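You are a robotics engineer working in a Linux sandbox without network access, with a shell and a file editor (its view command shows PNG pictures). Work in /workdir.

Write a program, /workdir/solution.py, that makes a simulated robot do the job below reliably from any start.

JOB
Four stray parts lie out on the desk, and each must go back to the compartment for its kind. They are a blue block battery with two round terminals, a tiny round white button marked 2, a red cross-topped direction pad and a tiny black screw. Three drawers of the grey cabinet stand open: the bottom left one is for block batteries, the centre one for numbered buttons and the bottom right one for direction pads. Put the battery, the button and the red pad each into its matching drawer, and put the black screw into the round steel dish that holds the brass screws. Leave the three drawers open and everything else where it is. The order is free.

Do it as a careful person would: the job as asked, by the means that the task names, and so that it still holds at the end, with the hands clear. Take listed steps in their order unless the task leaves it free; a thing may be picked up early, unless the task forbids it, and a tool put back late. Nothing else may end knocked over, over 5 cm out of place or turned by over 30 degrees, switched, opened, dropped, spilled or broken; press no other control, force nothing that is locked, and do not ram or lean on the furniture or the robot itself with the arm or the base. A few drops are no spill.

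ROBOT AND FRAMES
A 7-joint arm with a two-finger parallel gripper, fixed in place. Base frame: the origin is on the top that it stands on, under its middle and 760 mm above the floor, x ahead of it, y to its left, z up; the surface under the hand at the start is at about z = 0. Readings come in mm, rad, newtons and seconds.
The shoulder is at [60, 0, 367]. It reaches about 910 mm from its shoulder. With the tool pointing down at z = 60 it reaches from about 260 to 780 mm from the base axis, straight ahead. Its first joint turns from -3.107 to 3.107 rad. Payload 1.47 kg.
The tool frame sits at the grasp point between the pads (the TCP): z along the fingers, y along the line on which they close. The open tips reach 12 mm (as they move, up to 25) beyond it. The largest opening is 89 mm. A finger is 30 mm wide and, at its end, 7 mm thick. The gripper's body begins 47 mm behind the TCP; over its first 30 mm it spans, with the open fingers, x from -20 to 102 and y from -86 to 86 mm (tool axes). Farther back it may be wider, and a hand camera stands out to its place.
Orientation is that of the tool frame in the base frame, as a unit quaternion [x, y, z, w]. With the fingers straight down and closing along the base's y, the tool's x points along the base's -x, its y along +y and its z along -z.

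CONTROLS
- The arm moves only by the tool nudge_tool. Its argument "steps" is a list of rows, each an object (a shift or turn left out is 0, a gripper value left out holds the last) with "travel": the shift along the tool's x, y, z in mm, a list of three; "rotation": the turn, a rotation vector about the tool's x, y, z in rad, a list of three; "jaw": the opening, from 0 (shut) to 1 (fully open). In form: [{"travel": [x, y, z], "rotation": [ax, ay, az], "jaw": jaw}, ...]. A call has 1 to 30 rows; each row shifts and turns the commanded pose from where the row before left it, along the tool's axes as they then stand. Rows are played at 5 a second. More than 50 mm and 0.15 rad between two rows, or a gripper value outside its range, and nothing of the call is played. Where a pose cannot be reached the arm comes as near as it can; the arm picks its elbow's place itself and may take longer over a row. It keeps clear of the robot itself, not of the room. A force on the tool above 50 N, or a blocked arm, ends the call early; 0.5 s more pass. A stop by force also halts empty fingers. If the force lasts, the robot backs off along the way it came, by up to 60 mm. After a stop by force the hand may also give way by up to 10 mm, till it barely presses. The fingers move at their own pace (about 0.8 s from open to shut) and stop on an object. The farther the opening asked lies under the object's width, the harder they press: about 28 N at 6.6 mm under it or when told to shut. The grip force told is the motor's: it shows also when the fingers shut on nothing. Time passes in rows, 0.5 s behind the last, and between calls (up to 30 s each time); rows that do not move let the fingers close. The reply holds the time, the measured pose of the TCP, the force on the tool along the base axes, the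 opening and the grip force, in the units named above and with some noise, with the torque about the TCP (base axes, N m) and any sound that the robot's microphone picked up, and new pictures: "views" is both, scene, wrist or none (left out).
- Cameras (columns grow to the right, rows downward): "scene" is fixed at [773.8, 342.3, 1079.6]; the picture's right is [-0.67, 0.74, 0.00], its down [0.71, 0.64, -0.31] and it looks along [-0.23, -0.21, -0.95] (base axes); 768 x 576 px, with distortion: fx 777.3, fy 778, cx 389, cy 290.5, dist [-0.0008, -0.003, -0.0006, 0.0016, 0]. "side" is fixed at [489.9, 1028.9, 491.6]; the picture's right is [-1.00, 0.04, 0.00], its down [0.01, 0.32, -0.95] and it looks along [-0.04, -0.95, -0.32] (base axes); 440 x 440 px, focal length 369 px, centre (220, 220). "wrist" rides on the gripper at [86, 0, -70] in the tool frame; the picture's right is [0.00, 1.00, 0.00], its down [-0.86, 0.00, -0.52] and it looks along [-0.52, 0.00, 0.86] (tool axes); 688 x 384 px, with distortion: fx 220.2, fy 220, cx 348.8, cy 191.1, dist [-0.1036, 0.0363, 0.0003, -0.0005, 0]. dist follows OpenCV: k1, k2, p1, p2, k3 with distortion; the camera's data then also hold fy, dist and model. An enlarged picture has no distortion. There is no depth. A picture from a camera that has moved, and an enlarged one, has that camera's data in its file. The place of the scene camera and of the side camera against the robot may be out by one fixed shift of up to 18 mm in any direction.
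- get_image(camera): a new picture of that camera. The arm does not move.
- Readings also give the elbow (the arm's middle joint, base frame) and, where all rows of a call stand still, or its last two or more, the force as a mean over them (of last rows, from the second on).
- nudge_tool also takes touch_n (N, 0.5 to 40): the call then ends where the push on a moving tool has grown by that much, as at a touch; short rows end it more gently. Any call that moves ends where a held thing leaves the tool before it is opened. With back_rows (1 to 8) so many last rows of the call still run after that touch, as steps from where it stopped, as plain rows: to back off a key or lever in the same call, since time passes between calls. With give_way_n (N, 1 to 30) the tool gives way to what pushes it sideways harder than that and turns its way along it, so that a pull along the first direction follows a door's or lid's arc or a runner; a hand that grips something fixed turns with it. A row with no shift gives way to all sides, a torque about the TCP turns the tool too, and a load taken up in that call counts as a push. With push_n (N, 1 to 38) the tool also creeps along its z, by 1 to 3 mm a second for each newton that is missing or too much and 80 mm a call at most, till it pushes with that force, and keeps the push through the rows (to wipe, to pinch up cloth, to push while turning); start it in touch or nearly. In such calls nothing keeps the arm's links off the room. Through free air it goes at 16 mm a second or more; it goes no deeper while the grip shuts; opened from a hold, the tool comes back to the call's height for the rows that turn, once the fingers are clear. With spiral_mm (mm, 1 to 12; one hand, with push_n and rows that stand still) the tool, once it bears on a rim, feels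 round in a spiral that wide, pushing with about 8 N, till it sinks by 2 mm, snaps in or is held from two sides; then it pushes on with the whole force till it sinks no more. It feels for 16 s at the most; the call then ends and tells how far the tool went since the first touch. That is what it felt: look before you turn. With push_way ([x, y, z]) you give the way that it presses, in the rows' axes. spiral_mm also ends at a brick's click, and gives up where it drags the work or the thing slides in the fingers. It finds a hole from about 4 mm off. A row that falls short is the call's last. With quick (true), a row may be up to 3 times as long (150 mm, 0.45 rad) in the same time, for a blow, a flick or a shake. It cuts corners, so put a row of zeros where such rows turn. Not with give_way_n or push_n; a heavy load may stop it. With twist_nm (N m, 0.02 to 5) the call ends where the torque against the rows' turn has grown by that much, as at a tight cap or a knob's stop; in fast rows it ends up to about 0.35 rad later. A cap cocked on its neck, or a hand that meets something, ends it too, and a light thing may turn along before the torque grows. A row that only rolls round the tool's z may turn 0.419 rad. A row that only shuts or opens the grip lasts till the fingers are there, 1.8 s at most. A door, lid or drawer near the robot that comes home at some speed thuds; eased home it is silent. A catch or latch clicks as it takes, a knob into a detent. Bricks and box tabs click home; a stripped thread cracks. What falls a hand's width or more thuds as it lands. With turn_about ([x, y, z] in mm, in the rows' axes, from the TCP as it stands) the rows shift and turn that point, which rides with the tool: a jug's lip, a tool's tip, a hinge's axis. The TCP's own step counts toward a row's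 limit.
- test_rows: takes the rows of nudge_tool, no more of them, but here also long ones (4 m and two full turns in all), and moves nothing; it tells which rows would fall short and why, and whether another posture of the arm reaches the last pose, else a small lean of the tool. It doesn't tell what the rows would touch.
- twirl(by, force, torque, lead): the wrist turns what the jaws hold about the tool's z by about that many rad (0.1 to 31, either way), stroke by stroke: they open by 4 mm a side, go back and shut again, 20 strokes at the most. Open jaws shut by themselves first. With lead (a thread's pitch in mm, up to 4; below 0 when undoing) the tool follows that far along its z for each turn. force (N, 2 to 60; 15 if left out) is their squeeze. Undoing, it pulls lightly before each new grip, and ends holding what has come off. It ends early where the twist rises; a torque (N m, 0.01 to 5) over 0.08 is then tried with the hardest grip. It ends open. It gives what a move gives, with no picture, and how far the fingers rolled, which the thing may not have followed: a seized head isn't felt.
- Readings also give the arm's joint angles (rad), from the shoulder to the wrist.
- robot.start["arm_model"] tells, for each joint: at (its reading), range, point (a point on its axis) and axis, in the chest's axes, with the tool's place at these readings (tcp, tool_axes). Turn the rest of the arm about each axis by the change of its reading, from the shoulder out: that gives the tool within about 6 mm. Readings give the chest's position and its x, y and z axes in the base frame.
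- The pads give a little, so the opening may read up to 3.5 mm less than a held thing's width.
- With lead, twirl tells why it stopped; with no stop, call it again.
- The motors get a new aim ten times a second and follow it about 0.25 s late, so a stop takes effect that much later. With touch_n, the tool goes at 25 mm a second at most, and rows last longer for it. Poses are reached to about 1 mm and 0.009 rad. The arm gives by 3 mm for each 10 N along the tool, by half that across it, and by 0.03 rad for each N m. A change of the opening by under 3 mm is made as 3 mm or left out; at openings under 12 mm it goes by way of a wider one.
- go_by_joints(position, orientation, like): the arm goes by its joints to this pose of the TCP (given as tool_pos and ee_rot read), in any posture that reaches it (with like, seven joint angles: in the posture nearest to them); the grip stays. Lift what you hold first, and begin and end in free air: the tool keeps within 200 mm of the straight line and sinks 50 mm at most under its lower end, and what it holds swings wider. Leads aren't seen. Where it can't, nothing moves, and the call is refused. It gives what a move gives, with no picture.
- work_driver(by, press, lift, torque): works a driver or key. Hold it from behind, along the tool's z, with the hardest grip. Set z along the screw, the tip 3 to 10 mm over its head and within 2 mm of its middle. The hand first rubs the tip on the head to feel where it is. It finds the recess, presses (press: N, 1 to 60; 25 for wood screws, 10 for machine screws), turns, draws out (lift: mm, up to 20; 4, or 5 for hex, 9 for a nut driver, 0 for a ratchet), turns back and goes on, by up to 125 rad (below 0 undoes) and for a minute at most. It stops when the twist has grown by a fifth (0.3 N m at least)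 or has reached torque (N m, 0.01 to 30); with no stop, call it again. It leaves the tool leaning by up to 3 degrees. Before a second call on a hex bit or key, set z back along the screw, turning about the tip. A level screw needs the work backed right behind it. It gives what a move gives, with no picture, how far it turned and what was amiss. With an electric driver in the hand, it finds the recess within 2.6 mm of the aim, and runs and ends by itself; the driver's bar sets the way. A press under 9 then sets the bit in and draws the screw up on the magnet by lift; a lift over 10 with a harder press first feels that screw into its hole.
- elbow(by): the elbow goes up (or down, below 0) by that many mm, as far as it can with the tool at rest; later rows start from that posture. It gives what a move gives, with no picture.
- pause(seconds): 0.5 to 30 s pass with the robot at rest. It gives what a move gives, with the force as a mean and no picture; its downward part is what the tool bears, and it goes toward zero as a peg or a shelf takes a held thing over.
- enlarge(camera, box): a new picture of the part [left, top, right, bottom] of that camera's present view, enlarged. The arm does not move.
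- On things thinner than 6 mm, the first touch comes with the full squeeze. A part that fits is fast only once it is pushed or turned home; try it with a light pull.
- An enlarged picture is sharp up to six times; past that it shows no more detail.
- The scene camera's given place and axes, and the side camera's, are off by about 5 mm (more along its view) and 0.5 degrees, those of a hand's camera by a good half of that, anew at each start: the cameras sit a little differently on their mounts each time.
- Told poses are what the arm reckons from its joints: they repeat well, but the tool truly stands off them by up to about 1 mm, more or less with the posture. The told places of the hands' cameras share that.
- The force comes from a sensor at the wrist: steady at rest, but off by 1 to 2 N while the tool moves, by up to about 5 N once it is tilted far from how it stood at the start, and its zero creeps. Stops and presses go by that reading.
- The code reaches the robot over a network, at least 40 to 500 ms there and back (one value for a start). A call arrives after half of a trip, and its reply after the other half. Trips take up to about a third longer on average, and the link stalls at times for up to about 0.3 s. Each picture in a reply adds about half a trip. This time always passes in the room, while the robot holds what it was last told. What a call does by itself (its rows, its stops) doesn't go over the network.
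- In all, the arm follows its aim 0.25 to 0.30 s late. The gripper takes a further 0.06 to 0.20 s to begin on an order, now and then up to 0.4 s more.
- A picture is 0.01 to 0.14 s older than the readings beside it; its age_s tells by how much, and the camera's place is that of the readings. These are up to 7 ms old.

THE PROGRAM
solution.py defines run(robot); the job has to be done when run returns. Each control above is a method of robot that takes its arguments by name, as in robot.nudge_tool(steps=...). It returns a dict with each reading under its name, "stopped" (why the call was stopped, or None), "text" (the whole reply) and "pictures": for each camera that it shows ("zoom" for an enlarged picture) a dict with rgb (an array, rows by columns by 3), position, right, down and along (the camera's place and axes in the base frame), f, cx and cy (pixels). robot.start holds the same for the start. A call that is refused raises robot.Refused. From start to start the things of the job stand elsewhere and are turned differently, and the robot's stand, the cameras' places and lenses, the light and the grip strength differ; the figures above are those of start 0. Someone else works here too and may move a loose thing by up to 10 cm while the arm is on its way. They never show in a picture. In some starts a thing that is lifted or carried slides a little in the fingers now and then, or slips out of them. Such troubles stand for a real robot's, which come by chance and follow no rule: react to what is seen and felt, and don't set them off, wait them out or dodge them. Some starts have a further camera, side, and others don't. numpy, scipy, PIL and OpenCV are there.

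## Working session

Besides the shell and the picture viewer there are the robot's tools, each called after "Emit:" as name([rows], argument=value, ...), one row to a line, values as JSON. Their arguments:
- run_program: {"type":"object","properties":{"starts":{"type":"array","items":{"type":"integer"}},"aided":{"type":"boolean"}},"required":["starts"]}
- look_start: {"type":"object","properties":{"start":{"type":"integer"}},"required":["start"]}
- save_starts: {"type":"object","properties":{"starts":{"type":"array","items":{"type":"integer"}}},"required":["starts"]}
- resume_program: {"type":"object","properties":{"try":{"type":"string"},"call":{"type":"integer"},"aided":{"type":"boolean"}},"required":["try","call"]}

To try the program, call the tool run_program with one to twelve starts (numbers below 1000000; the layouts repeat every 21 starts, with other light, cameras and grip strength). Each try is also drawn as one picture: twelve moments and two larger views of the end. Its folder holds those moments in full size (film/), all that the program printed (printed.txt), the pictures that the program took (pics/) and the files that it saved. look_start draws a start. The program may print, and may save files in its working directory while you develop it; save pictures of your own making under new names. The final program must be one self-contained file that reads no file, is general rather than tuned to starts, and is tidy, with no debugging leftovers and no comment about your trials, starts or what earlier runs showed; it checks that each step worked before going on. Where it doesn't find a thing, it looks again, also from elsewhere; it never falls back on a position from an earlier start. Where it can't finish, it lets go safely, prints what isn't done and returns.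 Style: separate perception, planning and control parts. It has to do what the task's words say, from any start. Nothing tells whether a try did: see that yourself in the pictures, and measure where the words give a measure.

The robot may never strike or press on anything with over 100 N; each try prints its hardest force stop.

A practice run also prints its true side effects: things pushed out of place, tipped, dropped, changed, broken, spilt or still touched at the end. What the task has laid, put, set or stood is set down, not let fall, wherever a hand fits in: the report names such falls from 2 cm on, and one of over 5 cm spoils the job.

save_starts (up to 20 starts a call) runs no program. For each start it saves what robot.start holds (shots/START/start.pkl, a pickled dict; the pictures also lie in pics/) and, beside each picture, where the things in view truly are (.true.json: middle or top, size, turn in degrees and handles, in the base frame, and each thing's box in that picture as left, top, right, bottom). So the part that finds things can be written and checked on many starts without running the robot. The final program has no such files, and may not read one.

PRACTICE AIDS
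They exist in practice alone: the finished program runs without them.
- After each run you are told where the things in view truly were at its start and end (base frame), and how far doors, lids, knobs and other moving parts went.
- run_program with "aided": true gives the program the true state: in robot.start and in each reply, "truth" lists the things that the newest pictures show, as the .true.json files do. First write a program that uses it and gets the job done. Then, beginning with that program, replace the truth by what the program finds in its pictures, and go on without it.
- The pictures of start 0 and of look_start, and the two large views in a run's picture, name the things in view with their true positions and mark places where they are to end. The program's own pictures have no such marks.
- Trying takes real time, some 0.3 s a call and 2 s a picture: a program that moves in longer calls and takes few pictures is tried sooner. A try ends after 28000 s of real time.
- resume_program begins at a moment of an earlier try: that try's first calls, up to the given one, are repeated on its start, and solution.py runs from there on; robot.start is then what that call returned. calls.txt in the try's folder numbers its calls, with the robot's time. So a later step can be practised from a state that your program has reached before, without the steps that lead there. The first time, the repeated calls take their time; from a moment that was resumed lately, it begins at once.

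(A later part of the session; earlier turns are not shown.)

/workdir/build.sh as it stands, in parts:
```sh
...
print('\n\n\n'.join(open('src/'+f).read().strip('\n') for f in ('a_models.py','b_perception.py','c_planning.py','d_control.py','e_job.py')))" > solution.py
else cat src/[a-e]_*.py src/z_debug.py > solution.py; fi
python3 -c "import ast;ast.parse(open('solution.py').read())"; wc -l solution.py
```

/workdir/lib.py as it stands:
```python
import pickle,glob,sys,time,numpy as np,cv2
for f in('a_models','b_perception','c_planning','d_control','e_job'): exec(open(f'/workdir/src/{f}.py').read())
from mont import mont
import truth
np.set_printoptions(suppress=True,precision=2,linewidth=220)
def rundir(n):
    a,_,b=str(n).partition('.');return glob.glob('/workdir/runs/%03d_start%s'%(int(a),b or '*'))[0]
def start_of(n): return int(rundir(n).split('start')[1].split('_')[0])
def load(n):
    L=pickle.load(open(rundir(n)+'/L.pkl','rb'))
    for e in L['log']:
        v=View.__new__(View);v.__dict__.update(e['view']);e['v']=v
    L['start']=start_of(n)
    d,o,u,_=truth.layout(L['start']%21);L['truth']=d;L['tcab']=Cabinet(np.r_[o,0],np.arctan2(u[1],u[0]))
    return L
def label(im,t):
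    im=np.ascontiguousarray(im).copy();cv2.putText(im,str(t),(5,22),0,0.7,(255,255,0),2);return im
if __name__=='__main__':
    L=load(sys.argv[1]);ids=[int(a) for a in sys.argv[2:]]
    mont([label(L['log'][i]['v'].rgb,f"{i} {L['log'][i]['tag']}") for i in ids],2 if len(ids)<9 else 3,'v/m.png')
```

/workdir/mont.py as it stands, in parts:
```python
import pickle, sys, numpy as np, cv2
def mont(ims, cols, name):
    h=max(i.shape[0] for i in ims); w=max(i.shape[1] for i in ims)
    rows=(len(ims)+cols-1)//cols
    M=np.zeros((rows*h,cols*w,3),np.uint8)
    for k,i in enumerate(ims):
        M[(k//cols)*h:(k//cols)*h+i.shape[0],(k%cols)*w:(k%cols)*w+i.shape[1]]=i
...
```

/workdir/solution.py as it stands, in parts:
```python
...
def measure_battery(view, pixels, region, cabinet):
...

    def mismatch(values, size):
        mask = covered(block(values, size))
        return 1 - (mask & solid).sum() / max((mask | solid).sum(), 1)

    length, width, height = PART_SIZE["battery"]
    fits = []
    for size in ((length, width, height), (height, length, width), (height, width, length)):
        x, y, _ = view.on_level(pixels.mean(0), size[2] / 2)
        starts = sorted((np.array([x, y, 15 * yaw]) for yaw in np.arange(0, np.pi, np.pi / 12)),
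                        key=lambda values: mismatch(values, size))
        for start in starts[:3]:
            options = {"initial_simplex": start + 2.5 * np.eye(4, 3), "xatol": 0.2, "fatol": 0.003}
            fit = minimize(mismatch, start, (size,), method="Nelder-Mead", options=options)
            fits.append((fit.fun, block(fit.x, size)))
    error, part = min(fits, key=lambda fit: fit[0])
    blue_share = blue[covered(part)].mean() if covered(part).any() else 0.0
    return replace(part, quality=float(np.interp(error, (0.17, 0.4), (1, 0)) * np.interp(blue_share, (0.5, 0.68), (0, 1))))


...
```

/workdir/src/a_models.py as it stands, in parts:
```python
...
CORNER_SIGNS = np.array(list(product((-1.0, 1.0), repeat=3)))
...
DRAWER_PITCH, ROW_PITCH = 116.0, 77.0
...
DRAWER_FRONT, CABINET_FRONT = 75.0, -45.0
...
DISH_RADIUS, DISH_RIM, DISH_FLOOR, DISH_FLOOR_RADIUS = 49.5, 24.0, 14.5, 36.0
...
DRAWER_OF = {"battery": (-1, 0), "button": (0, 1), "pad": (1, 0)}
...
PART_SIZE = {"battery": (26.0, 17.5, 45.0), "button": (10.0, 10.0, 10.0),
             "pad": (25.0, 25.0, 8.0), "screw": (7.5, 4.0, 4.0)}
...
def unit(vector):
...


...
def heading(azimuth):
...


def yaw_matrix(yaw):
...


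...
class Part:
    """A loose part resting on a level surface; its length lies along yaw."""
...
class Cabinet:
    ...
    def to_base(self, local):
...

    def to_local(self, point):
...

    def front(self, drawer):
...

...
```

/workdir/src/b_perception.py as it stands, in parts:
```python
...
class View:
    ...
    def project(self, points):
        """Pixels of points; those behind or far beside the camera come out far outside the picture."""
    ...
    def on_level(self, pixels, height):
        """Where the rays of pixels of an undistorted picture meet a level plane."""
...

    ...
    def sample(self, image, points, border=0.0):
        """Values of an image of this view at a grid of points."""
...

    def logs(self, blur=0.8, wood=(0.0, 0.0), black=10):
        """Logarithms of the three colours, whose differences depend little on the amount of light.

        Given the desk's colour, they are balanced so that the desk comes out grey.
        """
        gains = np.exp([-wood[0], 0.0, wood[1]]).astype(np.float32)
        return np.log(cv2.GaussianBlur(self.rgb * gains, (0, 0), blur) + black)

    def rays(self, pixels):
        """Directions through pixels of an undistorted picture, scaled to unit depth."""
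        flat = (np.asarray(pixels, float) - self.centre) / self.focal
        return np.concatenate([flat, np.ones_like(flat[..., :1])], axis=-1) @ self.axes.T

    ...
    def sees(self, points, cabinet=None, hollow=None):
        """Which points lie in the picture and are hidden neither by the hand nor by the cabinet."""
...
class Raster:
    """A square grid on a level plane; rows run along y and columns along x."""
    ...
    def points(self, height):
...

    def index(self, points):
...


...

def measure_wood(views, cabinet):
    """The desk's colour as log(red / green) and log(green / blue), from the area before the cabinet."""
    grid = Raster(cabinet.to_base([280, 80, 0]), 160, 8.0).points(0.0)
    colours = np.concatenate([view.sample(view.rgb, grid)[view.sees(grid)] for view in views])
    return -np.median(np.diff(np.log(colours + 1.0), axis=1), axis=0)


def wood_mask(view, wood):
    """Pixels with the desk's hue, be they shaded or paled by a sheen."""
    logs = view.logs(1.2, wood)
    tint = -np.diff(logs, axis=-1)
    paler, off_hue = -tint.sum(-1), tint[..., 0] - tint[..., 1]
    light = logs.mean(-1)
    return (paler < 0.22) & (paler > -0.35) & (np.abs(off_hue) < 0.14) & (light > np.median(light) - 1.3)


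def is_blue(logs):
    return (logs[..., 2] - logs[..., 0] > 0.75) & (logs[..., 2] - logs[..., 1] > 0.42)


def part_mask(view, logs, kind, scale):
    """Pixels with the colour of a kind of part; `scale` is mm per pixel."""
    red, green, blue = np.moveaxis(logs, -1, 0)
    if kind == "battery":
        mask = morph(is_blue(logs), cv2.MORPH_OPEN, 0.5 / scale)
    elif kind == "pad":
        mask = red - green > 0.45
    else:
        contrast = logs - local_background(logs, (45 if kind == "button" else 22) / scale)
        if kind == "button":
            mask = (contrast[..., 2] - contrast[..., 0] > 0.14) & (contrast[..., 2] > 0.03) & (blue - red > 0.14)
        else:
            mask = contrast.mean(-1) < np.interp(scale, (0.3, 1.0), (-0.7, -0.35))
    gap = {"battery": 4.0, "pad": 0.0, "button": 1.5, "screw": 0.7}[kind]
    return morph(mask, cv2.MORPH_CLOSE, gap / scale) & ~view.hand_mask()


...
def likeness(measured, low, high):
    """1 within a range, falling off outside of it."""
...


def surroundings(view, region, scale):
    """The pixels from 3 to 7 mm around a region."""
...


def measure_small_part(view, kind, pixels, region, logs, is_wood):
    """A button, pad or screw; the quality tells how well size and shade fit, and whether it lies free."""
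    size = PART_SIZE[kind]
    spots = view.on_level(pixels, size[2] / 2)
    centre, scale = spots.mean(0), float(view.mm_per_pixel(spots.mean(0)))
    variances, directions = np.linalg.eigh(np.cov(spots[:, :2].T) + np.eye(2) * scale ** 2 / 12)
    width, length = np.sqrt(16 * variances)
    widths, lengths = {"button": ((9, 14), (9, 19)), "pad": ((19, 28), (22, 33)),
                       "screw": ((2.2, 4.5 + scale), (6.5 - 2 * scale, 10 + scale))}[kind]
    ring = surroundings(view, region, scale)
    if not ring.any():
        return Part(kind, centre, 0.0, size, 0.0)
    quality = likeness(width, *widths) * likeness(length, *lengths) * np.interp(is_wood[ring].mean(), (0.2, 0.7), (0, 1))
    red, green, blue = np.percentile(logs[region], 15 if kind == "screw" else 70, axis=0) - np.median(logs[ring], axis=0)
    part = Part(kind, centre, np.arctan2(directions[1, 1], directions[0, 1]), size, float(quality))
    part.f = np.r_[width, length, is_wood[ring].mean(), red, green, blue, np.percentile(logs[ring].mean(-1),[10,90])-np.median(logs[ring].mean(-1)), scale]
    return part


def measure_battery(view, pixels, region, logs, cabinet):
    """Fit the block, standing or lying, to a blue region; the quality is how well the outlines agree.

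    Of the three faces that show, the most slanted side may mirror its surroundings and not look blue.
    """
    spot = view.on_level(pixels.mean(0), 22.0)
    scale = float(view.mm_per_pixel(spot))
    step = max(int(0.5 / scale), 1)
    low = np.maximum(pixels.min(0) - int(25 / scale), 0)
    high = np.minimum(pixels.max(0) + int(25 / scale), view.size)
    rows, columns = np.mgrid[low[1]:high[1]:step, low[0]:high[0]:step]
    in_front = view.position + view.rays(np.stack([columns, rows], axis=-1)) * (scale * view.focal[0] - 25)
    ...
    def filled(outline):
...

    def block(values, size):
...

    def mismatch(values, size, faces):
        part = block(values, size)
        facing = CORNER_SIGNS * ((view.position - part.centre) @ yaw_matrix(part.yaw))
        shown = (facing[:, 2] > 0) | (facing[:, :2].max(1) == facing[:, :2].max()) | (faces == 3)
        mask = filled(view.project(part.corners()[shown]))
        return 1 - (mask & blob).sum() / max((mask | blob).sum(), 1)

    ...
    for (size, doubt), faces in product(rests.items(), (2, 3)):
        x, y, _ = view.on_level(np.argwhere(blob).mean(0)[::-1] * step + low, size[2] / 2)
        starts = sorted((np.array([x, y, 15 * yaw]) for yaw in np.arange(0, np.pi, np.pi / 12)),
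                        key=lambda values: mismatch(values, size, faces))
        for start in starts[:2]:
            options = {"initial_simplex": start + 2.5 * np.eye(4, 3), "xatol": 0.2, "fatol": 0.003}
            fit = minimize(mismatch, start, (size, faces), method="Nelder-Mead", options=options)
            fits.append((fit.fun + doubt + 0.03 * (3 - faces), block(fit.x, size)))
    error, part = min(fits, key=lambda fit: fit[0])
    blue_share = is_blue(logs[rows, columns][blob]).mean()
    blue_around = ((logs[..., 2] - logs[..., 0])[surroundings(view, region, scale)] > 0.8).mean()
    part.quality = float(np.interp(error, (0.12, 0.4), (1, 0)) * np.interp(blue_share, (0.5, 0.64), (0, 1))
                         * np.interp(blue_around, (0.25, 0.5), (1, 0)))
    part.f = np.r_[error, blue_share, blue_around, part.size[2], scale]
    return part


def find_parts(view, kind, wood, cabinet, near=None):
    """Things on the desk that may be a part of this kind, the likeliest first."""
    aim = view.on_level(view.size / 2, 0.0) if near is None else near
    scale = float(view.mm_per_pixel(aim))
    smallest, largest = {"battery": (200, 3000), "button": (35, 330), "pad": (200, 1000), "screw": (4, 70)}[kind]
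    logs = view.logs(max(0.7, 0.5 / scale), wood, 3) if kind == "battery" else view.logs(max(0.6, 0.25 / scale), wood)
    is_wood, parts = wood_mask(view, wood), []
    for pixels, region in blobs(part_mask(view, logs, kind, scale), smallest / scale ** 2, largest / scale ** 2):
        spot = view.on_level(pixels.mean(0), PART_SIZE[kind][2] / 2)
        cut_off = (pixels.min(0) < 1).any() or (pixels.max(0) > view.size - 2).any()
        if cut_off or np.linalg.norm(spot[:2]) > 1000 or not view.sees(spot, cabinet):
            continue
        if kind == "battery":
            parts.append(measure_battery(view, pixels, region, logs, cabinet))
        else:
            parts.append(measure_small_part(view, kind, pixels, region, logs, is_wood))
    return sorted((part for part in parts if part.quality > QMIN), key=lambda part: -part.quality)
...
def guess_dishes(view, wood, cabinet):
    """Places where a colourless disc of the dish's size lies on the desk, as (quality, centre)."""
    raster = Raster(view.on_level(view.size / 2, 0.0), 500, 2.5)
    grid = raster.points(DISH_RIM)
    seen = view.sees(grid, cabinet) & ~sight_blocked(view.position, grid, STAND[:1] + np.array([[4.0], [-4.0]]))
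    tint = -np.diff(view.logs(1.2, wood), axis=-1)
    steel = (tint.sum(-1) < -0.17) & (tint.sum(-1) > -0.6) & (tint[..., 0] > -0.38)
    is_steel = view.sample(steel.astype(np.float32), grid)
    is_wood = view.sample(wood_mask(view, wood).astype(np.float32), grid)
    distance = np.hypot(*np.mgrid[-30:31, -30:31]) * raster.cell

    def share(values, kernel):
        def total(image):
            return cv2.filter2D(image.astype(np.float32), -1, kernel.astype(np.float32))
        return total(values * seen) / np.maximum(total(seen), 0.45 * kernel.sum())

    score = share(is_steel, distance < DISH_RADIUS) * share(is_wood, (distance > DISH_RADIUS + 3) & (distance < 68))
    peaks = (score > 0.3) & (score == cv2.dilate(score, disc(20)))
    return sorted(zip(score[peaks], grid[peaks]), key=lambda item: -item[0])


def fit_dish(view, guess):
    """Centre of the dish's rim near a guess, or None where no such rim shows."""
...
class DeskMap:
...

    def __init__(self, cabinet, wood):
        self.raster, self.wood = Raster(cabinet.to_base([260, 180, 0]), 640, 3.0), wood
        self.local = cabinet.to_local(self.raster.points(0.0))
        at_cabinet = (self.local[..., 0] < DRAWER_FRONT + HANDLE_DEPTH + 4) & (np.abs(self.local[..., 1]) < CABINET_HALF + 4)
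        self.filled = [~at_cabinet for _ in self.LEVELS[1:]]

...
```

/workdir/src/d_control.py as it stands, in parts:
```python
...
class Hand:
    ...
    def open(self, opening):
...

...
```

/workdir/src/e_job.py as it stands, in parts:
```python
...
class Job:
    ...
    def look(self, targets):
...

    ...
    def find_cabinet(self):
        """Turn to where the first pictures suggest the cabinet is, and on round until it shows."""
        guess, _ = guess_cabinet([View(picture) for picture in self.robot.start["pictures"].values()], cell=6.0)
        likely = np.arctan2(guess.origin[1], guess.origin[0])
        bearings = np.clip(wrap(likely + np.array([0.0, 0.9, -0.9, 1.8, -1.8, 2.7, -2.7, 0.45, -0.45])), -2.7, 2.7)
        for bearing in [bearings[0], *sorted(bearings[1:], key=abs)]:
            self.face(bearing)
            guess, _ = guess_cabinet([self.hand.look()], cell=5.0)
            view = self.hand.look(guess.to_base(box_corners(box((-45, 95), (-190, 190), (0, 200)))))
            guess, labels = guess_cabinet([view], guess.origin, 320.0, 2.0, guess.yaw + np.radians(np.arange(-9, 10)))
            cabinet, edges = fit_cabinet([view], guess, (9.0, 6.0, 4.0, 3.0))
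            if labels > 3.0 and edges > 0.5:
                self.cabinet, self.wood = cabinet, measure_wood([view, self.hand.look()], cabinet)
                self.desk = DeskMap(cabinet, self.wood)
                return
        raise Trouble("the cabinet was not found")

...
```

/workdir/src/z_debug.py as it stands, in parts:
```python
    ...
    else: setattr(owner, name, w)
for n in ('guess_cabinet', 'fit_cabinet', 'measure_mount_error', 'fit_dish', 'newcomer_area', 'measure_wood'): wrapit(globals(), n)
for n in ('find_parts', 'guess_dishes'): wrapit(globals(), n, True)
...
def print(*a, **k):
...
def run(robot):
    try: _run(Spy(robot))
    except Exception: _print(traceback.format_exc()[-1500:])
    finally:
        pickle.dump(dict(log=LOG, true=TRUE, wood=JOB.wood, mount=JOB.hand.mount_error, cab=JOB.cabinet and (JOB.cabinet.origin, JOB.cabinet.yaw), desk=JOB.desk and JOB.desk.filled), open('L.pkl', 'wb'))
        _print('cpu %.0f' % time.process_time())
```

```bash
cd /workdir && python3 - <<'E'
s=open('src/b_perception.py').read()
a=s.index('''    def mismatch(values, size, faces):''');b=s.index("    error, part = min(fits")
s=s[:a]+'''    def mismatch(values, size):
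        part = block(values, size)
        corners, facing = view.project(part.corners()), unit(view.position - part.centre) @ yaw_matrix(part.yaw)
        whole, plain = filled(corners), filled(corners[(CORNER_SIGNS * facing > 0.4).any(1)])
        return ((blob & ~whole).sum() + 0.25 * (whole & ~blob).sum() + 0.75 * (plain & ~blob).sum()) / blob.sum()

    blob, fits = filled(pixels), []
    length, width, height = PART_SIZE["battery"]
    rests = {(length, width, height): 0.0, (height, length, width): 0.06, (height, width, length): 0.08}
    for size, doubt in rests.items():
        x, y, _ = view.on_level(np.argwhere(blob).mean(0)[::-1] * step + low, size[2] / 2)
        starts = sorted((np.array([x, y, 15 * yaw]) for yaw in np.arange(0, np.pi, np.pi / 12)),
                        key=lambda values: mismatch(values, size))
        for start in starts[:3]:
            options = {"initial_simplex": start + 2.5 * np.eye(4, 3), "xatol": 0.2, "fatol": 0.003}
            fit = minimize(mismatch, start, (size,), method="Nelder-Mead", options=options)
            fits.append((fit.fun + doubt, block(fit.x, size)))
'''+s[b:]
s=s.replace("Of the three faces that show, the most slanted side may mirror its surroundings and not look blue.","Faces seen at a slant may mirror their surroundings, so it counts for little if they are not blue.")
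s=s.replace("np.interp(error, (0.12, 0.4), (1, 0))","np.interp(error, (0.12, 0.45), (1, 0))")
open('src/b_perception.py','w').write(s)
E
cat > t18.py <<'E'
exec(open('lib.py').read().split("if __name__")[0])
L=load('9.12');cab=L['tcab'];w=measure_wood([e['v'] for e in L['log'] if e['tag']=='find_cabinet'][-2:],cab);ims=[]
for i in (2,4,6):
    v=L['log'][i]['v'];ims+=[v.rgb,(v.rgb*(.3+.7*wood_mask(v,w))[...,None]).astype(np.uint8)]
mont(ims,2,'v/m.png')
E
python3 t18.py
```

```text
(no output)
```

View /workdir/v/m.png

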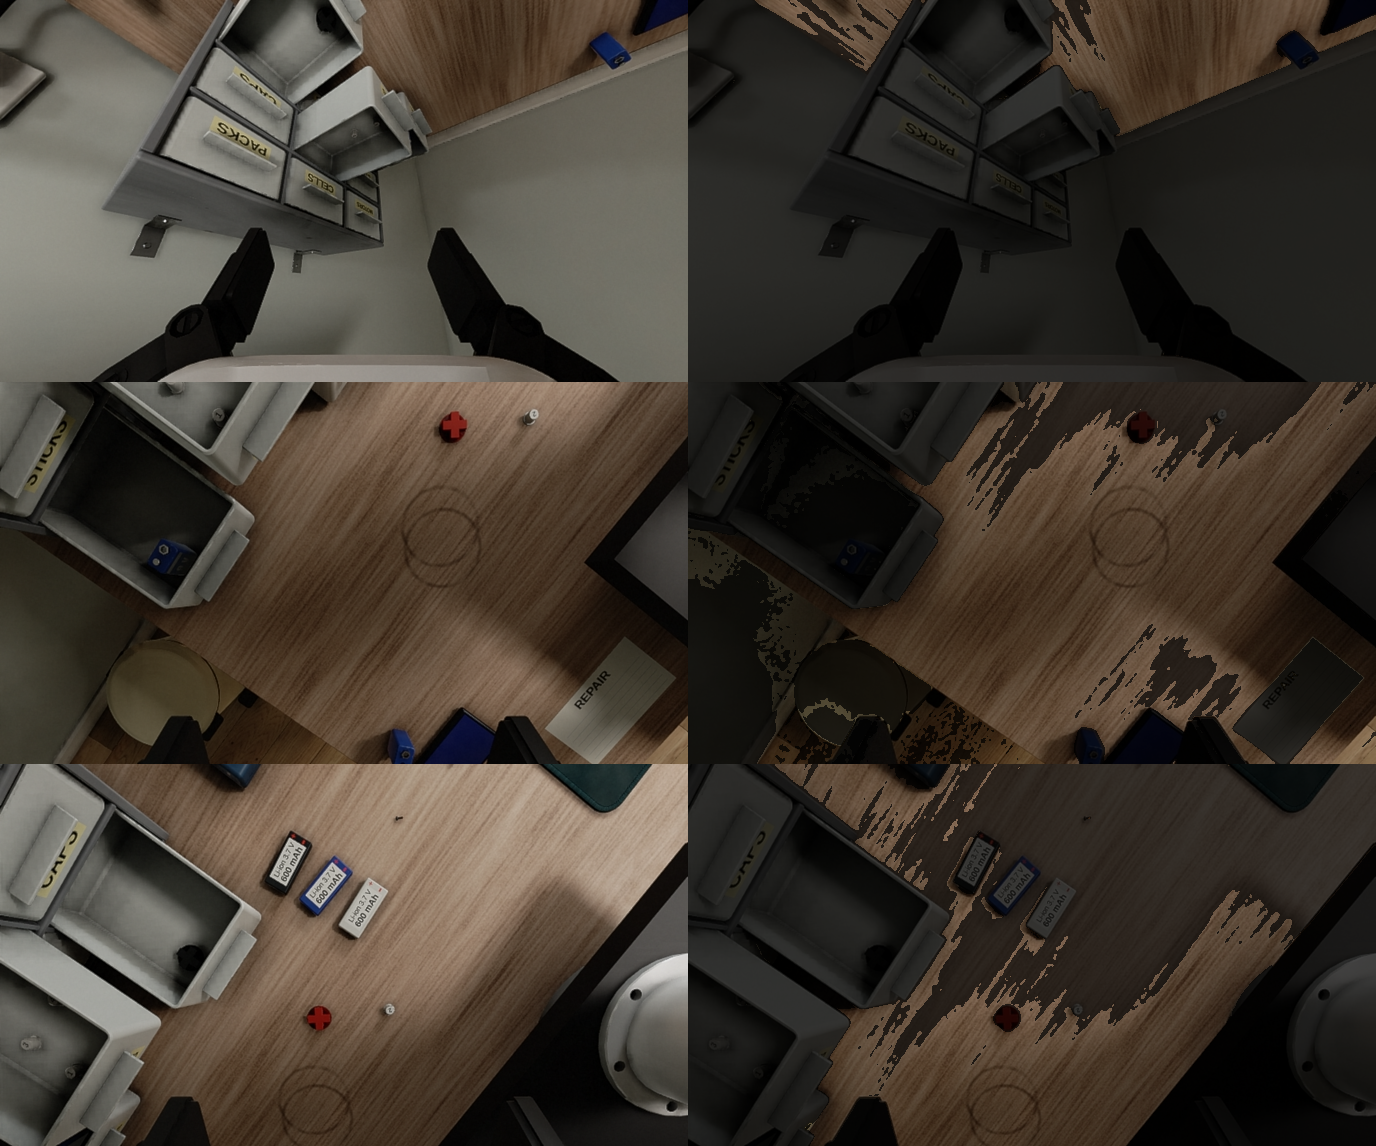

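```bash
cd /workdir && cat > t19.py <<'E'
exec(open('lib.py').read().split("if __name__")[0])
for n in ('9.0','9.4','9.11','9.17','9.18','8','9.12'):
    L=load(n);cab=L['tcab'];print(n)
    def tint(v,G,chk=True):
        ok=v.sees(G,cab if chk else None);c=v.sample(cv2.GaussianBlur(v.rgb.astype(np.float32),(0,0),1.2),G[None])[0][ok];return -np.diff(np.log(c+1),axis=1),c.mean(1)
    G=cab.to_base([(cab.front(d),d[0]*116+y,d[1]*77+z) for d in DRAWER_OF.values() for y in np.arange(-46,47,4) for z in(58,62,66,70)])
    ws=[]
    for e in L['log'][:14]:
        if e['tag'] in('find_cabinet','look_at_front'):
            t,b=tint(e['v'],G)
            if len(t)>30: ws.append(np.median(t,0));print('   front',e['tag'],np.median(t,0),np.median(b).round())
    w=ws[0]
    G=Raster(cab.to_base([220,100,0]),130,5.).points(0.).reshape(-1,3);G=G[cab.to_local(G)[:,0]>110]
    T=np.concatenate([tint(e['v'],G)[0] for e in L['log'][:14] if e['tag'] in('look_over','find_cabinet')])-w
    print('   wood warm',np.percentile(T.sum(1),[5,10,25,50,75,95,99]),'hue',np.percentile(T[:,0]-T[:,1],[2,10,50,90,98]))
    for nm,r,z in(('screw dish',42,20),('repair card',30,0),('face button',4,10)):
        if nm in L['truth']:
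            G=Raster(L['truth'][nm]['centre'],r*.7,r/8).points(z).reshape(-1,3)
            T=np.concatenate([tint(e['v'],G)[0] for e in L['log'][:14] if e['tag'] in('look_over',)])-w
            if len(T):print('   ',nm,np.percentile(T.sum(1),[10,50,75,90]),'hue',np.percentile(T[:,0]-T[:,1],[10,50,90]))
E
python3 t19.py
```

```text
9.0
   front find_cabinet [0.01 0.06] 113.0
   front find_cabinet [0.01 0.06] 123.0
   front find_cabinet [0.01 0.06] 122.0
   front look_at_front [0.03 0.1 ] 85.0
   wood warm [0.27 0.3  0.33 0.36 0.39 0.45 0.58] hue [0.01 0.02 0.04 0.06 0.07]
    screw dish [-0.05  0.06  0.25  0.31] hue [-0.09  0.02  0.05]
    repair card [-0.01 -0.    0.    0.  ] hue [0.01 0.01 0.02]
    face button [-0.02  0.    0.07  0.17] hue [0.01 0.03 0.04]
9.4
   front find_cabinet [-0.    0.04] 102.0
   front find_cabinet [-0.01  0.05] 108.0
   front find_cabinet [-0.    0.05] 102.0
   front look_at_front [0.01 0.08] 77.0
   wood warm [0.28 0.31 0.35 0.38 0.42 0.49 0.58] hue [0.01 0.02 0.04 0.06 0.07]
    screw dish [-0.02  0.11  0.23  0.26] hue [-0.09  0.01  0.06]
    face button [0.02 0.11 0.22 0.34] hue [0.   0.03 0.07]
9.11
   front find_cabinet [-0.01  0.05] 111.0
   front find_cabinet [-0.01  0.05] 125.0
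   front find_cabinet [-0.01  0.05] 108.0
   front look_at_front [-0.02  0.05] 98.0
   wood warm [0.25 0.29 0.32 0.34 0.37 0.44 0.69] hue [0.   0.02 0.05 0.06 0.26]
    screw dish [-0.05 -0.03  0.02  0.04] hue [0.02 0.04 0.05]
    repair card [-0.01 -0.01 -0.   -0.  ] hue [0.01 0.01 0.02]
    face button [-0.01  0.05  0.23  0.39] hue [0.   0.01 0.03]
9.17
   front find_cabinet [0.05 0.08] 112.0
   front find_cabinet [0.05 0.08] 107.0
   front find_cabinet [0.05 0.08] 107.0
   front look_at_front [0.06 0.09] 92.0
   wood warm [0.24 0.27 0.3  0.33 0.37 0.44 0.5 ] hue [0.01 0.02 0.04 0.06 0.07]
    screw dish [-0.07  0.2   0.26  0.3 ] hue [-0.08 -0.03  0.02]
    face button [-0.06 -0.03 -0.01  0.06] hue [0.01 0.02 0.03]
9.18
   front find_cabinet [0.21 0.21] 114.0
   front find_cabinet [0.21 0.21] 116.0
   front find_cabinet [0.21 0.21] 114.0
   front look_at_front [0.21 0.21] 141.0
   wood warm [0.31 0.33 0.36 0.41 0.46 0.58 0.87] hue [-0.05 -0.02  0.02  0.05  0.07]
    screw dish [0.03 0.23 0.38 0.43] hue [-0.15 -0.05  0.02]
    repair card [-0.02 -0.02 -0.01 -0.01] hue [0.02 0.03 0.03]
    face button [-0.    0.14  0.31  0.46] hue [-0.04  0.01  0.03]
8
   front find_cabinet [-0.06  0.05] 130.0
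   front find_cabinet [-0.06  0.05] 122.0
   front find_cabinet [-0.06  0.05] 117.0
   front look_at_front [-0.05  0.06] 102.0
   wood warm [0.23 0.27 0.31 0.35 0.39 0.48 0.78] hue [-0.02  0.01  0.04  0.07  0.32]
    screw dish [0.02 0.13 0.21 0.27] hue [-0.13 -0.04  0.04]
    face button [0.08 0.18 0.23 0.3 ] hue [0.01 0.04 0.08]
9.12
   front find_cabinet [0.02 0.08] 103.0
   front find_cabinet [0.02 0.08] 98.0
   front find_cabinet [0.02 0.08] 99.0
   wood warm [0.27 0.29 0.37 0.49 0.56 0.66 0.77] hue [-0.03 -0.02  0.01  0.07  0.08]
    screw dish [-0.1  -0.05 -0.01  0.05] hue [0.03 0.05 0.07]
    face button [-0.02  0.07  0.22  0.32] hue [-0.01  0.03  0.04]
```

```bash
cd /workdir && python3 - <<'E'
s=open('src/b_perception.py').read()
a=s.index("    def logs(self");b=s.index("    def rays(self")
s=s[:a]+'''    def logs(self, blur=0.8, white=1.0, black=10):
        """Logarithms of the three colours, whose differences depend little on the amount of light."""
        return np.log(cv2.GaussianBlur((self.rgb / white).astype(np.float32), (0, 0), blur) + black)

'''+s[b:]
a=s.index("def measure_wood");b=s.index("def is_blue")
s=s[:a]+'''def measure_white(view, cabinet):
    """The colour of the light, from the grey fronts of the open drawers."""
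    spots = cabinet.to_base([(DRAWER_FRONT, column * DRAWER_PITCH + y, row * ROW_PITCH + z)
                             for column, row in DRAWER_OF.values() for y in range(-44, 45, 4) for z in (60, 64, 68)])
    colours = view.sample(view.rgb, spots[None])[0][view.sees(spots, cabinet)] + 1.0
    return np.median(colours / colours[:, 1:2], axis=0)


def warmth_and_hue(view, white):
    """For each pixel, how far its colour lies from blue towards orange, and from yellow towards red."""
    red, green, blue = np.moveaxis(view.logs(1.2, white, 3), -1, 0)
    return red - blue, red - 2 * green + blue


def wood_mask(view, white):
    """Pixels with the desk's hue, be they shaded or paled by a sheen."""
    warmth, hue = warmth_and_hue(view, white)
    light = view.logs(1.2).mean(-1)
    return (warmth > 0.18) & (warmth < 0.95) & (hue > -0.1) & (hue < 0.15) & (light > np.median(light) - 1.3)


'''+s[b:]
s=s.replace("(logs[..., 2] - logs[..., 0] > 0.75) & (logs[..., 2] - logs[..., 1] > 0.42)","(logs[..., 2] - logs[..., 0] > 0.42) & (logs[..., 2] - logs[..., 1] > 0.28)")
s=s.replace("mask = red - green > 0.45","mask = red - green > 0.62")
s=s.replace(" & (contrast[..., 2] > 0.03) & (blue - red > 0.14)"," & (contrast[..., 2] > 0.03) & (red - blue < 0.3)")
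s=s.replace("[surroundings(view, region, scale)] > 0.8)","[surroundings(view, region, scale)] > 0.45)")
s=s.replace('''    tint = -np.diff(view.logs(1.2, wood), axis=-1)
    steel = (tint.sum(-1) < -0.17) & (tint.sum(-1) > -0.6) & (tint[..., 0] > -0.38)
''','''    warmth, hue = warmth_and_hue(view, white)
    steel = (np.abs(warmth) < 0.2) & (np.abs(hue) < 0.2)
''')
import re
s=re.sub(r"(?<![\w ]\b )\bwood\b(?=[,)\]])","white",s)
s=s.replace("view, wood","view, white").replace("kind, wood","kind, white").replace("cabinet, wood","cabinet, white").replace("self.wood","self.white").replace("scale), wood","scale), white").replace("3.0), wood","3.0), white")
s=s.replace("np.median(logs[ring].mean(-1)), scale]","np.median(logs[ring].mean(-1)), scale, np.percentile((logs[...,0]-logs[...,2])[region],30)]")
open('src/b_perception.py','w').write(s)
s=open('src/e_job.py').read()
s=s.replace("self.wood","self.white").replace("measure_wood([view, self.hand.look()], cabinet)","measure_white(view, cabinet)")
open('src/e_job.py','w').write(s)
s=open('src/z_debug.py').read()
s=s.replace("'measure_wood'","'measure_white'").replace("wood=JOB.wood","white=JOB.white")
open('src/z_debug.py','w').write(s)
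s=open('t16.py').read()
s=s.replace("measure_wood([e['v'] for e in L['log'] if e['tag']=='find_cabinet'][-2:],cab)","measure_white([e['v'] for e in L['log'] if e['tag']=='find_cabinet'][1],cab)")
open('t16.py','w').write(s)
E
grep -n "wood" src/*.py | cut -c1-170; Q=0.01 python3 t16.py battery | cut -c1-90 | grep -v "q 1.00"; python3 t16.py button | grep -v "q 1.00"
```

```text
src/b_perception.py:286:def wood_mask(view, white):
src/b_perception.py:333:def measure_small_part(view, kind, pixels, region, logs, is_wood):
src/b_perception.py:345:    quality = likeness(width, *widths) * likeness(length, *lengths) * np.interp(is_wood[ring].mean(), (0.2, 0.7), (0, 1))
src/b_perception.py:348:    part.f = np.r_[width, length, is_wood[ring].mean(), red, green, blue, np.percentile(logs[ring].mean(-1),[10,90])-np.median(logs[ring].mean(-1)
src/b_perception.py:405:    is_wood, parts = wood_mask(view, white), []
src/b_perception.py:414:            parts.append(measure_small_part(view, kind, pixels, region, logs, is_wood))
src/b_perception.py:427:    is_wood = view.sample(wood_mask(view, white).astype(np.float32), grid)
src/b_perception.py:435:    score = share(is_steel, distance < DISH_RADIUS) * share(is_wood, (distance > DISH_RADIUS + 3) & (distance < 68))
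src/b_perception.py:490:        bare = morph(wood_mask(view, self.white) & ~view.hand_mask(), cv2.MORPH_OPEN, 2).astype(np.float32)
9.0 [1.02 1.   0.94] [349.31 -49.5   24.  ]
   4 look_over q 0.95 [ 1.4 -1.3] yaw -2 [ 0.14  0.67  0.   45.    0.94]
   10 look_over q 0.98 [ 1.2 -0.9] yaw 8 [ 0.13  0.82  0.   45.    0.86]
9.4 [1.   1.   0.95] [ 210.01 -159.1    24.  ]
9.11 [0.99 1.   0.95] [266.58 193.04  24.  ]
   17 inspect MISS
9.17 [1.05 1.   0.92] [ 299. -136.   24.]
9.18 [1.24 1.   0.81] [-3.54 36.06 24.  ]
   6 look_over MISS
   11 look_at_f q 0.73 [ 4.1 -0.7] yaw 18 [ 0.21  0.84  0.   45.    0.74]
   15 inspect q 0.85 [3.8 2.2] yaw 19 [ 0.17  0.85  0.   45.    0.31]
8 [0.94 1.   0.96] [255.97  32.53  24.  ]
   9 look_over MISS
9.12 [1.02 1.   0.92] [ 330. -166.   24.]
0 false
9.0 [1.02 1.   0.94] [251.73 212.13   5.  ]
9.4 [1.   1.   0.95] [288.5   86.27   5.  ]
9.11 [0.99 1.   0.95] [249.61 156.27   5.  ]
   9 look_over MISS
9.17 [1.05 1.   0.92] [278.  57.   5.]
   9 look_over q 0.85 [ 2.9 -0.8] yaw -11 [11.78 21.04  1.    0.35  0.55  0.77 -0.22  0.16  1.05 -0.04]
9.18 [1.24 1.   0.81] [232.64  68.59   5.  ]
8 [0.94 1.   0.96] [318.91 150.61   5.  ]
9.12 [1.02 1.   0.92] [232. 168.   5.]
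   4 look_over q 0.99 [-1.8 -5.2] yaw 65 [ 8.73 13.28  0.97  0.2   0.34  0.44 -0.69  0.08  0.95 -0.02]
62 false
0.88 9.4 4 look_over [527. -57.] [10.01 17.22  0.64  0.26  0.41  0.52 -0.1   0.4   0.93  0.01]
0.81 9.0 10 look_over [455. -52.] [ 9.91 19.25  0.61  0.24  0.39  0.51 -0.08  0.38  0.86  0.01]
0.80 9.0 10 look_over [523.  63.] [10.16 18.03  0.6   0.22  0.38  0.49 -0.17  0.36  0.84 -0.01]
0.78 9.18 10 look_over [524.  64.] [11.27 20.34  0.62  0.22  0.38  0.51 -0.17  0.36  0.68 -0.03]
0.78 9.4 4 look_over [460. -58.] [ 9.63 18.25  0.59  0.24  0.37  0.48 -0.08  0.37  0.95  0.02]
0.78 9.4 3 look_over [460.  62.] [10.08 17.64  0.59  0.2   0.32  0.41 -0.05  0.32  0.7  -0.  ]
0.77 9.0 3 look_over [458.  60.] [10.92 19.96  0.6   0.19  0.32  0.41 -0.05  0.31  0.68 -0.01]
0.75 9.4 10 look_over [459.  64.] [11.75 20.86  0.63  0.23  0.37  0.48 -0.06  0.36  0.65  0.  ]
0.71 9.0 4 look_over [455. -55.] [10.44 20.63  0.6   0.23  0.37  0.48 -0.08  0.36  0.96  0.  ]
0.70 9.17 10 look_over [521.  63.] [10.54 20.78  0.6   0.19  0.33  0.45 -0.18  0.32  1.08 -0.04]
0.69 9.4 3 look_over [461. -53.] [11.62 21.28  0.63  0.24  0.39  0.49 -0.08  0.38  0.71  0.01]
0.69 9.0 4 look_over [454.  59.] [10.13 21.01  0.6   0.18  0.31  0.4  -0.05  0.3   0.99 -0.01]
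0.66 9.18 3 look_over [456.  62.] [11.14 21.25  0.6   0.18  0.3   0.41 -0.07  0.3   0.98 -0.03]
0.63 8 22 inspect [-125.  249.] [10.03 16.46  0.51 -0.11  0.29  0.83 -0.3   0.28  0.38 -0.93]
0.61 9.0 3 look_over [457. -54.] [11.76 21.93  0.62  0.23  0.38  0.48 -0.07  0.37  0.68  0.  ]
0.60 9.4 4 look_over [461.  58.] [10.62 21.82  0.61  0.19  0.32  0.41 -0.05  0.31  1.    0.  ]
0.57 9.18 10 look_over [525. -50.] [11.28 22.44  0.64  0.24  0.4   0.54 -0.08  0.39  0.69 -0.02]
0.54 9.0 10 look_over [458.  64.] [11.95 22.44  0.62  0.22  0.37  0.48 -0.05  0.37  0.87 -0.  ]
0.53 9.12 3 look_over [523. -50.] [12.27 22.64  0.63  0.24  0.39  0.51 -0.08  0.3   1.06  0.04]
0.50 8 20 inspect [-126.  252.] [11.95 21.46  0.52 -0.07  0.38  0.92 -0.31  0.37  0.43 -0.92]
```

```bash
cd /workdir && python3 t16.py screw | cut -c1-140
```

```text
9.0 [1.02 1.   0.94] [107. 322.   2.]
   6 look_over q 1.00 [-15.2  15.7]  [ 3.36  7.65  1.   -0.6  -0.63 -0.72 -0.09  0.04  1.09  0.29]
   8 look_over q 1.00 [-15.3  14.2]  [ 3.13  8.82  1.   -0.54 -0.62 -0.71 -0.05  0.04  1.01  0.35]
   18 inspect q 1.00 [-15.8  16.4]  [ 3.24  8.09  1.   -1.97 -1.82 -1.85 -0.07  0.05  0.27  0.22]
9.4 [1.   1.   0.95] [107. 322.   2.]
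   8 look_over q 1.00 [-15.5  18.4]  [ 3.07  8.07  1.   -0.6  -0.66 -0.77 -0.05  0.06  0.94  0.43]
   18 inspect q 1.00 [-13.6  16.3]  [ 4.01  8.44  1.   -1.97 -1.84 -1.78 -0.06  0.04  0.26  0.26]
9.11 [0.99 1.   0.95] [107. 322.   2.]
   6 look_over q 1.00 [13.4 14.6]  [ 3.54  8.    1.   -1.39 -1.45 -1.55 -0.09  0.04  0.69  0.29]
   8 look_over q 1.00 [13.4 14.9]  [ 3.05  8.3   1.   -1.27 -1.39 -1.57 -0.07  0.05  0.69  0.37]
   18 inspect q 1.00 [14.5 15. ]  [ 3.95  8.49  1.   -2.04 -1.9  -1.85 -0.06  0.04  0.26  0.2 ]
9.17 [1.05 1.   0.92] [107. 322.   2.]
   6 look_over q 0.97 [ 3.  21.3]  [ 4.1   9.56  0.68 -1.48 -1.51 -1.51 -0.06  0.04  0.91  0.22]
   8 look_over q 1.00 [ 2.8 22.1]  [ 3.57  8.85  1.   -1.2  -1.33 -1.4  -0.07  0.05  0.95  0.3 ]
   9 look_over q 1.00 [ 3.1 20.2]  [ 3.72  9.5   1.   -1.56 -1.59 -1.61 -0.07  0.06  0.95  0.24]
   17 inspect q 1.00 [ 1.5 24.6]  [ 3.96  8.73  0.85 -2.23 -2.15 -2.17 -0.06  0.04  0.32  0.16]
   18 inspect q 1.00 [ 1.3 24.6]  [ 2.98  8.95  0.89 -2.14 -1.99 -1.97 -0.06  0.04  0.24  0.06]
9.18 [1.24 1.   0.81] [107. 322.   2.]
   6 look_over q 1.00 [-13.1  13.8]  [ 4.15  8.61  1.   -0.95 -1.15 -1.49 -0.06  0.04  0.97  0.32]
   8 look_over q 1.00 [-14.1  13.9]  [ 3.05  9.09  1.   -0.72 -0.87 -1.12 -0.06  0.04  1.05  0.44]
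   18 inspect q 1.00 [-13.3  16.6]  [ 3.07  8.95  1.   -2.04 -1.98 -2.03 -0.07  0.05  0.23  0.26]
8 [0.94 1.   0.96] [107. 322.   2.]
   6 look_over q 1.00 [-15.7  11. ]  [ 3.95  7.55  1.   -1.04 -1.11 -1.31 -0.07  0.05  0.8   0.3 ]
   7 look_over q 1.00 [-15.6  10.9]  [ 2.88  8.27  1.   -0.88 -0.91 -1.04 -0.06  0.05  0.79  0.29]
9.12 [1.02 1.   0.92] [107. 322.   2.]
   6 look_over q 1.00 [-21.9  -1.9]  [ 3.44  8.73  1.   -0.94 -1.   -1.11 -0.06  0.04  0.97  0.27]
   8 look_over q 1.00 [-21.9  -1.9]  [ 2.97  9.07  1.   -0.66 -0.74 -0.86 -0.06  0.04  1.04  0.32]
404 false
1.00 9.0 6 look_over [206.   9.] [ 2.67  7.17  1.   -0.35 -0.43 -0.54 -0.21  0.06  0.94  0.53]
1.00 9.0 6 look_over [249. 207.] [ 4.74  8.19  0.74 -0.51 -0.5  -0.52 -0.14  0.42  1.01  0.32]
1.00 9.0 8 look_over [281. 436.] [ 2.23  5.18  0.71 -0.58 -0.66 -0.74 -0.96  0.42  0.95  0.53]
1.00 9.0 9 look_over [473. 362.] [ 2.38  4.73  0.72 -0.45 -0.49 -0.49 -0.21  0.56  0.89  0.55]
1.00 9.0 10 look_over [206.   9.] [ 2.24  6.42  1.   -0.37 -0.45 -0.59 -0.22  0.06  0.99  0.58]
1.00 9.0 10 look_over [250. 206.] [ 4.57  6.73  0.72 -0.45 -0.5  -0.58 -0.15  0.39  1.01  0.38]
1.00 9.0 16 inspect [251. 207.] [ 2.48  6.15  0.76 -0.87 -0.96 -1.09 -0.2   0.54  0.24  0.54]
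1.00 9.4 4 look_over [210.   7.] [ 2.27  5.19  1.   -0.33 -0.39 -0.44 -0.19  0.04  1.05  0.43]
1.00 9.4 6 look_over [208.   8.] [ 2.6   7.04  1.   -0.37 -0.46 -0.56 -0.23  0.05  0.93  0.52]
1.00 9.4 6 look_over [133. 321.] [ 3.34  7.64  1.   -0.55 -0.6  -0.64 -0.09  0.05  1.08  0.37]
1.00 9.4 9 look_over [499. 344.] [ 2.31  6.69  0.9  -0.37 -0.58 -1.05 -0.07  0.07  0.64  0.67]
1.00 9.4 10 look_over [284.  80.] [ 2.35  7.94  0.76 -0.48 -0.54 -0.64 -0.2   0.41  0.76  0.47]
1.00 9.4 16 inspect [286.  78.] [ 4.37  6.59  0.77 -1.03 -1.09 -1.21 -0.22  0.45  0.23  0.46]
1.00 9.11 4 look_over [258. 174.] [ 3.87  6.71  0.94 -0.58 -0.63 -0.69 -0.83  0.34  0.79  0.53]
1.00 9.11 6 look_over [245. 151.] [ 4.12  5.72  0.74 -0.71 -0.73 -0.82 -0.28  0.42  0.76  0.36]
1.00 9.17 3 look_over [ 496. -125.] [ 2.21  5.24  0.75 -0.37 -0.48 -0.65 -0.15  0.28  1.03  0.62]
1.00 9.17 4 look_over [  28. -218.] [ 2.89  5.    0.77 -0.63 -0.53 -0.49 -0.28  0.31  0.93  0.37]
1.00 9.17 6 look_over [207.   7.] [ 2.96  7.4   1.   -0.38 -0.47 -0.61 -0.21  0.07  1.01  0.52]
1.00 9.17 8 look_over [326. 341.] [ 2.6   8.08  0.71 -0.48 -0.52 -0.63 -0.79  0.46  1.03  0.35]
1.00 9.17 9 look_over [331. 376.] [ 2.65  7.33  1.   -0.42 -0.67 -0.94 -0.02  0.03  1.    0.7 ]
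```

View /workdir/v/m.png

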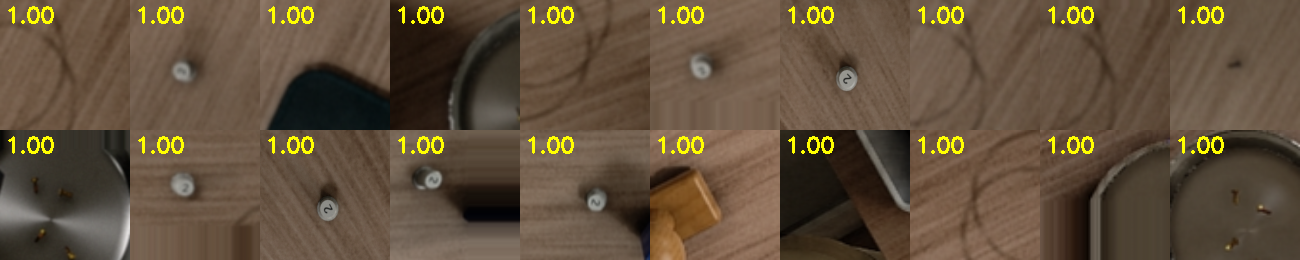

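```bash
cd /workdir && python3 - <<'E'
s=open('src/b_perception.py').read()
a=s.index("    ring = surroundings(view, region, scale)\n    if not ring.any()");b=s.index("def measure_battery")
s=s[:a]+'''    ring = surroundings(view, region, scale)
    quality = likeness(width, *widths) * likeness(length, *lengths) * ring.any()
    if quality > 0.1:
        quality *= np.interp(is_wood[ring].mean(), (0.4, 0.9) if kind == "button" else (0.15, 0.6), (0, 1))
        if kind == "button":
            quality *= np.interp(abs(np.percentile(logs[region] @ (1, 0, -1), 30)), (0.15, 0.3), (1, 0))
        elif kind == "screw":
            dark, middle, bright = np.percentile(logs[ring].mean(-1), (10, 50, 90))
            blackness = (middle - np.percentile(logs[region].mean(-1), 15)) / np.interp(scale, (0.3, 1.0), (1.6, 0.7))
            quality *= np.interp(blackness, (0.55, 1.0), (0, 1)) * np.interp(bright - dark, (0.15, 0.5), (1, 0.65))
    return Part(kind, centre, np.arctan2(directions[1, 1], directions[0, 1]), size, float(quality))


'''+s[b:]
s=s.replace('''    part.f = np.r_[error, blue_share, blue_around, part.size[2], scale]
''','')
open('src/b_perception.py','w').write(s)
E
python3 t16.py screw | cut -c1-70 | grep -v "q 1.00";python3 t16.py button | cut -c1-70 | grep -v "q 1.00" | head -16; python3 t16.py pad | cut -c1-70 | grep -v "q 1.00"
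cat > t20.py <<'E'
exec(open('lib.py').read().split("if __name__")[0])
ims=[]
for n in ('9.0','9.4','9.11','9.17','9.18','8','9.12'):
    L=load(n);cab=L['tcab'];w=measure_white([e['v'] for e in L['log'] if e['tag']=='find_cabinet'][1],cab);P=np.r_[L['truth']['screw dish']['centre'][:2],24.]
    G=[]
    for i,e in enumerate(L['log']):
        v=e['v']
        if e['tag']=='look_over' and i<12: G+=[(round(float(q),2),int(np.linalg.norm(c-P))) for q,c in guess_dishes(v,w,cab)]
        if e['tag'] in('dish','examine_dish','dish_in_place'):
            c=fit_dish(v,P+[4,-3,0]);print(n,i,e['tag'],None if c is None else c-P)
            if len(ims)<12:
                im=v.rgb.copy()
                for p in v.project(P+DISH_RADIUS*heading(np.linspace(0,6.28,40))):cv2.circle(im,tuple(p.astype(int)),1,(255,0,0),-1)
                ims.append(label(cv2.resize(im,(458,256),interpolation=cv2.INTER_AREA),f'{n} {i}'))
    print(n,sorted(G,reverse=True))
mont(ims,3,'v/m.png')
E
python3 t20.py
```

```text
9.0 [1.02 1.   0.94] [107. 322.   2.]
   6 look_over q 0.84 [-15.2  15.7]  
   8 look_over q 0.75 [-15.3  14.2]  
9.4 [1.   1.   0.95] [107. 322.   2.]
   8 look_over q 0.70 [-15.5  18.4]  
9.11 [0.99 1.   0.95] [107. 322.   2.]
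9.17 [1.05 1.   0.92] [107. 322.   2.]
9.18 [1.24 1.   0.81] [107. 322.   2.]
8 [0.94 1.   0.96] [107. 322.   2.]
   7 look_over q 0.90 [-15.6  10.9]  
9.12 [1.02 1.   0.92] [107. 322.   2.]
179 false
0.94 9.17 9 look_over [331. 376.] 
0.81 9.17 9 look_over [348. 384.] 
0.67 9.4 6 look_over [133. 321.] 
0.65 9.0 4 look_over [ 358. -180.] 
0.65 9.0 9 look_over [553. 382.] 
0.63 9.17 9 look_over [351. 361.] 
0.61 8 3 look_over [312. 237.] 
0.60 9.12 6 look_over [230. 164.] 
0.57 9.17 9 look_over [370. 363.] 
0.55 9.12 4 look_over [  75. -161.] 
0.54 9.0 4 look_over [  38. -217.] 
0.53 9.17 9 look_over [307. 400.] 
0.53 8 13 look_over [243.  37.] 
0.52 8 45 inspect [224. 135.] 
0.51 9.12 8 look_over [ -8. 371.] 
0.51 9.0 17 inspect [125. 161.] 
0.49 8 46 still_the [213. 134.] 
0.49 8 29 still_the [ 494. -196.] 
0.48 8 32 still_the [ 495. -195.] 
0.47 8 13 look_over [213. 137.] 
9.0 [1.02 1.   0.94] [251.73 212.13   5.  ]
9.4 [1.   1.   0.95] [288.5   86.27   5.  ]
9.11 [0.99 1.   0.95] [249.61 156.27   5.  ]
   9 look_over MISS
9.17 [1.05 1.   0.92] [278.  57.   5.]
   9 look_over q 0.85 [ 2.9 -0.8] yaw -11 
9.18 [1.24 1.   0.81] [232.64  68.59   5.  ]
8 [0.94 1.   0.96] [318.91 150.61   5.  ]
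9.12 [1.02 1.   0.92] [232. 168.   5.]
   4 look_over q 0.99 [-1.8 -5.2] yaw 65 
34 false
0.48 9.4 4 look_over [527. -57.] 
0.43 9.17 9 look_over [345. 391.] 
0.41 9.0 10 look_over [455. -52.] 
0.41 9.18 10 look_over [524.  64.] 
0.40 9.4 10 look_over [459.  64.] 
9.0 [1.02 1.   0.94] [118.79 151.32   4.  ]
9.4 [1.   1.   0.95] [131.52 156.98   4.  ]
9.11 [0.99 1.   0.95] [223.45 240.42   4.  ]
9.17 [1.05 1.   0.92] [202. 249.   4.]
9.18 [1.24 1.   0.81] [189.5  166.88   4.  ]
8 [0.94 1.   0.96] [222.74 125.16   4.  ]
9.12 [1.02 1.   0.92] [178. 118.   4.]
0 false
9.0 19 dish [-2.25 -0.69  0.  ]
9.0 [(0.84, 7), (0.76, 5), (0.73, 179), (0.72, 309), (0.64, 322), (0.62, 346), (0.57, 114), (0.49, 122), (0.43, 4), (0.41, 432), (0.41, 206), (0.33, 656), (0.32, 506), (0.32, 336), (0.32, 334), (0.32, 14), (0.32, 13), (0.32, 13), (0.32, 13), (0.32, 11), (0.32, 11), (0.32, 11), (0.32, 11), (0.32, 9), (0.3, 275)]
9.4 19 dish [ 3.52 -1.67  0.  ]
9.4 [(0.72, 370), (0.72, 211), (0.66, 364), (0.65, 325), (0.62, 13), (0.5, 509), (0.46, 32), (0.41, 360), (0.32, 388)]
9.11 [(0.77, 399), (0.74, 294), (0.73, 4), (0.63, 409), (0.57, 113), (0.56, 98), (0.47, 31), (0.32, 421), (0.32, 415)]
9.17 19 dish [-3.85  1.99  0.  ]
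9.17 [(0.82, 374), (0.73, 5), (0.72, 164), (0.65, 413), (0.63, 249), (0.63, 10), (0.55, 259), (0.52, 215), (0.51, 288), (0.42, 221), (0.39, 268), (0.36, 279), (0.35, 363), (0.35, 277), (0.33, 274), (0.32, 148), (0.31, 4)]
9.18 19 dish [2.09 3.14 0.  ]
9.18 [(0.8, 201), (0.65, 231), (0.63, 336), (0.61, 198), (0.61, 123), (0.55, 4), (0.36, 444), (0.35, 431), (0.32, 13), (0.31, 294), (0.31, 260)]
8 48 examine_dish [2.98 2.58 0.  ]
8 53 dish_in_place [1.71 1.09 0.  ]
8 54 examine_dish [ 4.25 -3.65  0.  ]
8 57 examine_dish [ 3.54 -4.83  0.  ]
8 62 dish_in_place None
8 63 examine_dish [3.12 2.24 0.  ]
8 66 examine_dish [3.27 2.36 0.  ]
8 69 dish_in_place [1.66 0.95 0.  ]
8 [(0.88, 7), (0.84, 6), (0.68, 306), (0.66, 314), (0.56, 7), (0.42, 229), (0.38, 6), (0.37, 143), (0.36, 246), (0.33, 317), (0.33, 183), (0.33, 182)]
9.12 [(0.65, 571), (0.63, 551), (0.57, 249), (0.53, 142), (0.49, 330), (0.49, 95), (0.41, 392), (0.4, 576), (0.39, 413), (0.34, 423)]
```

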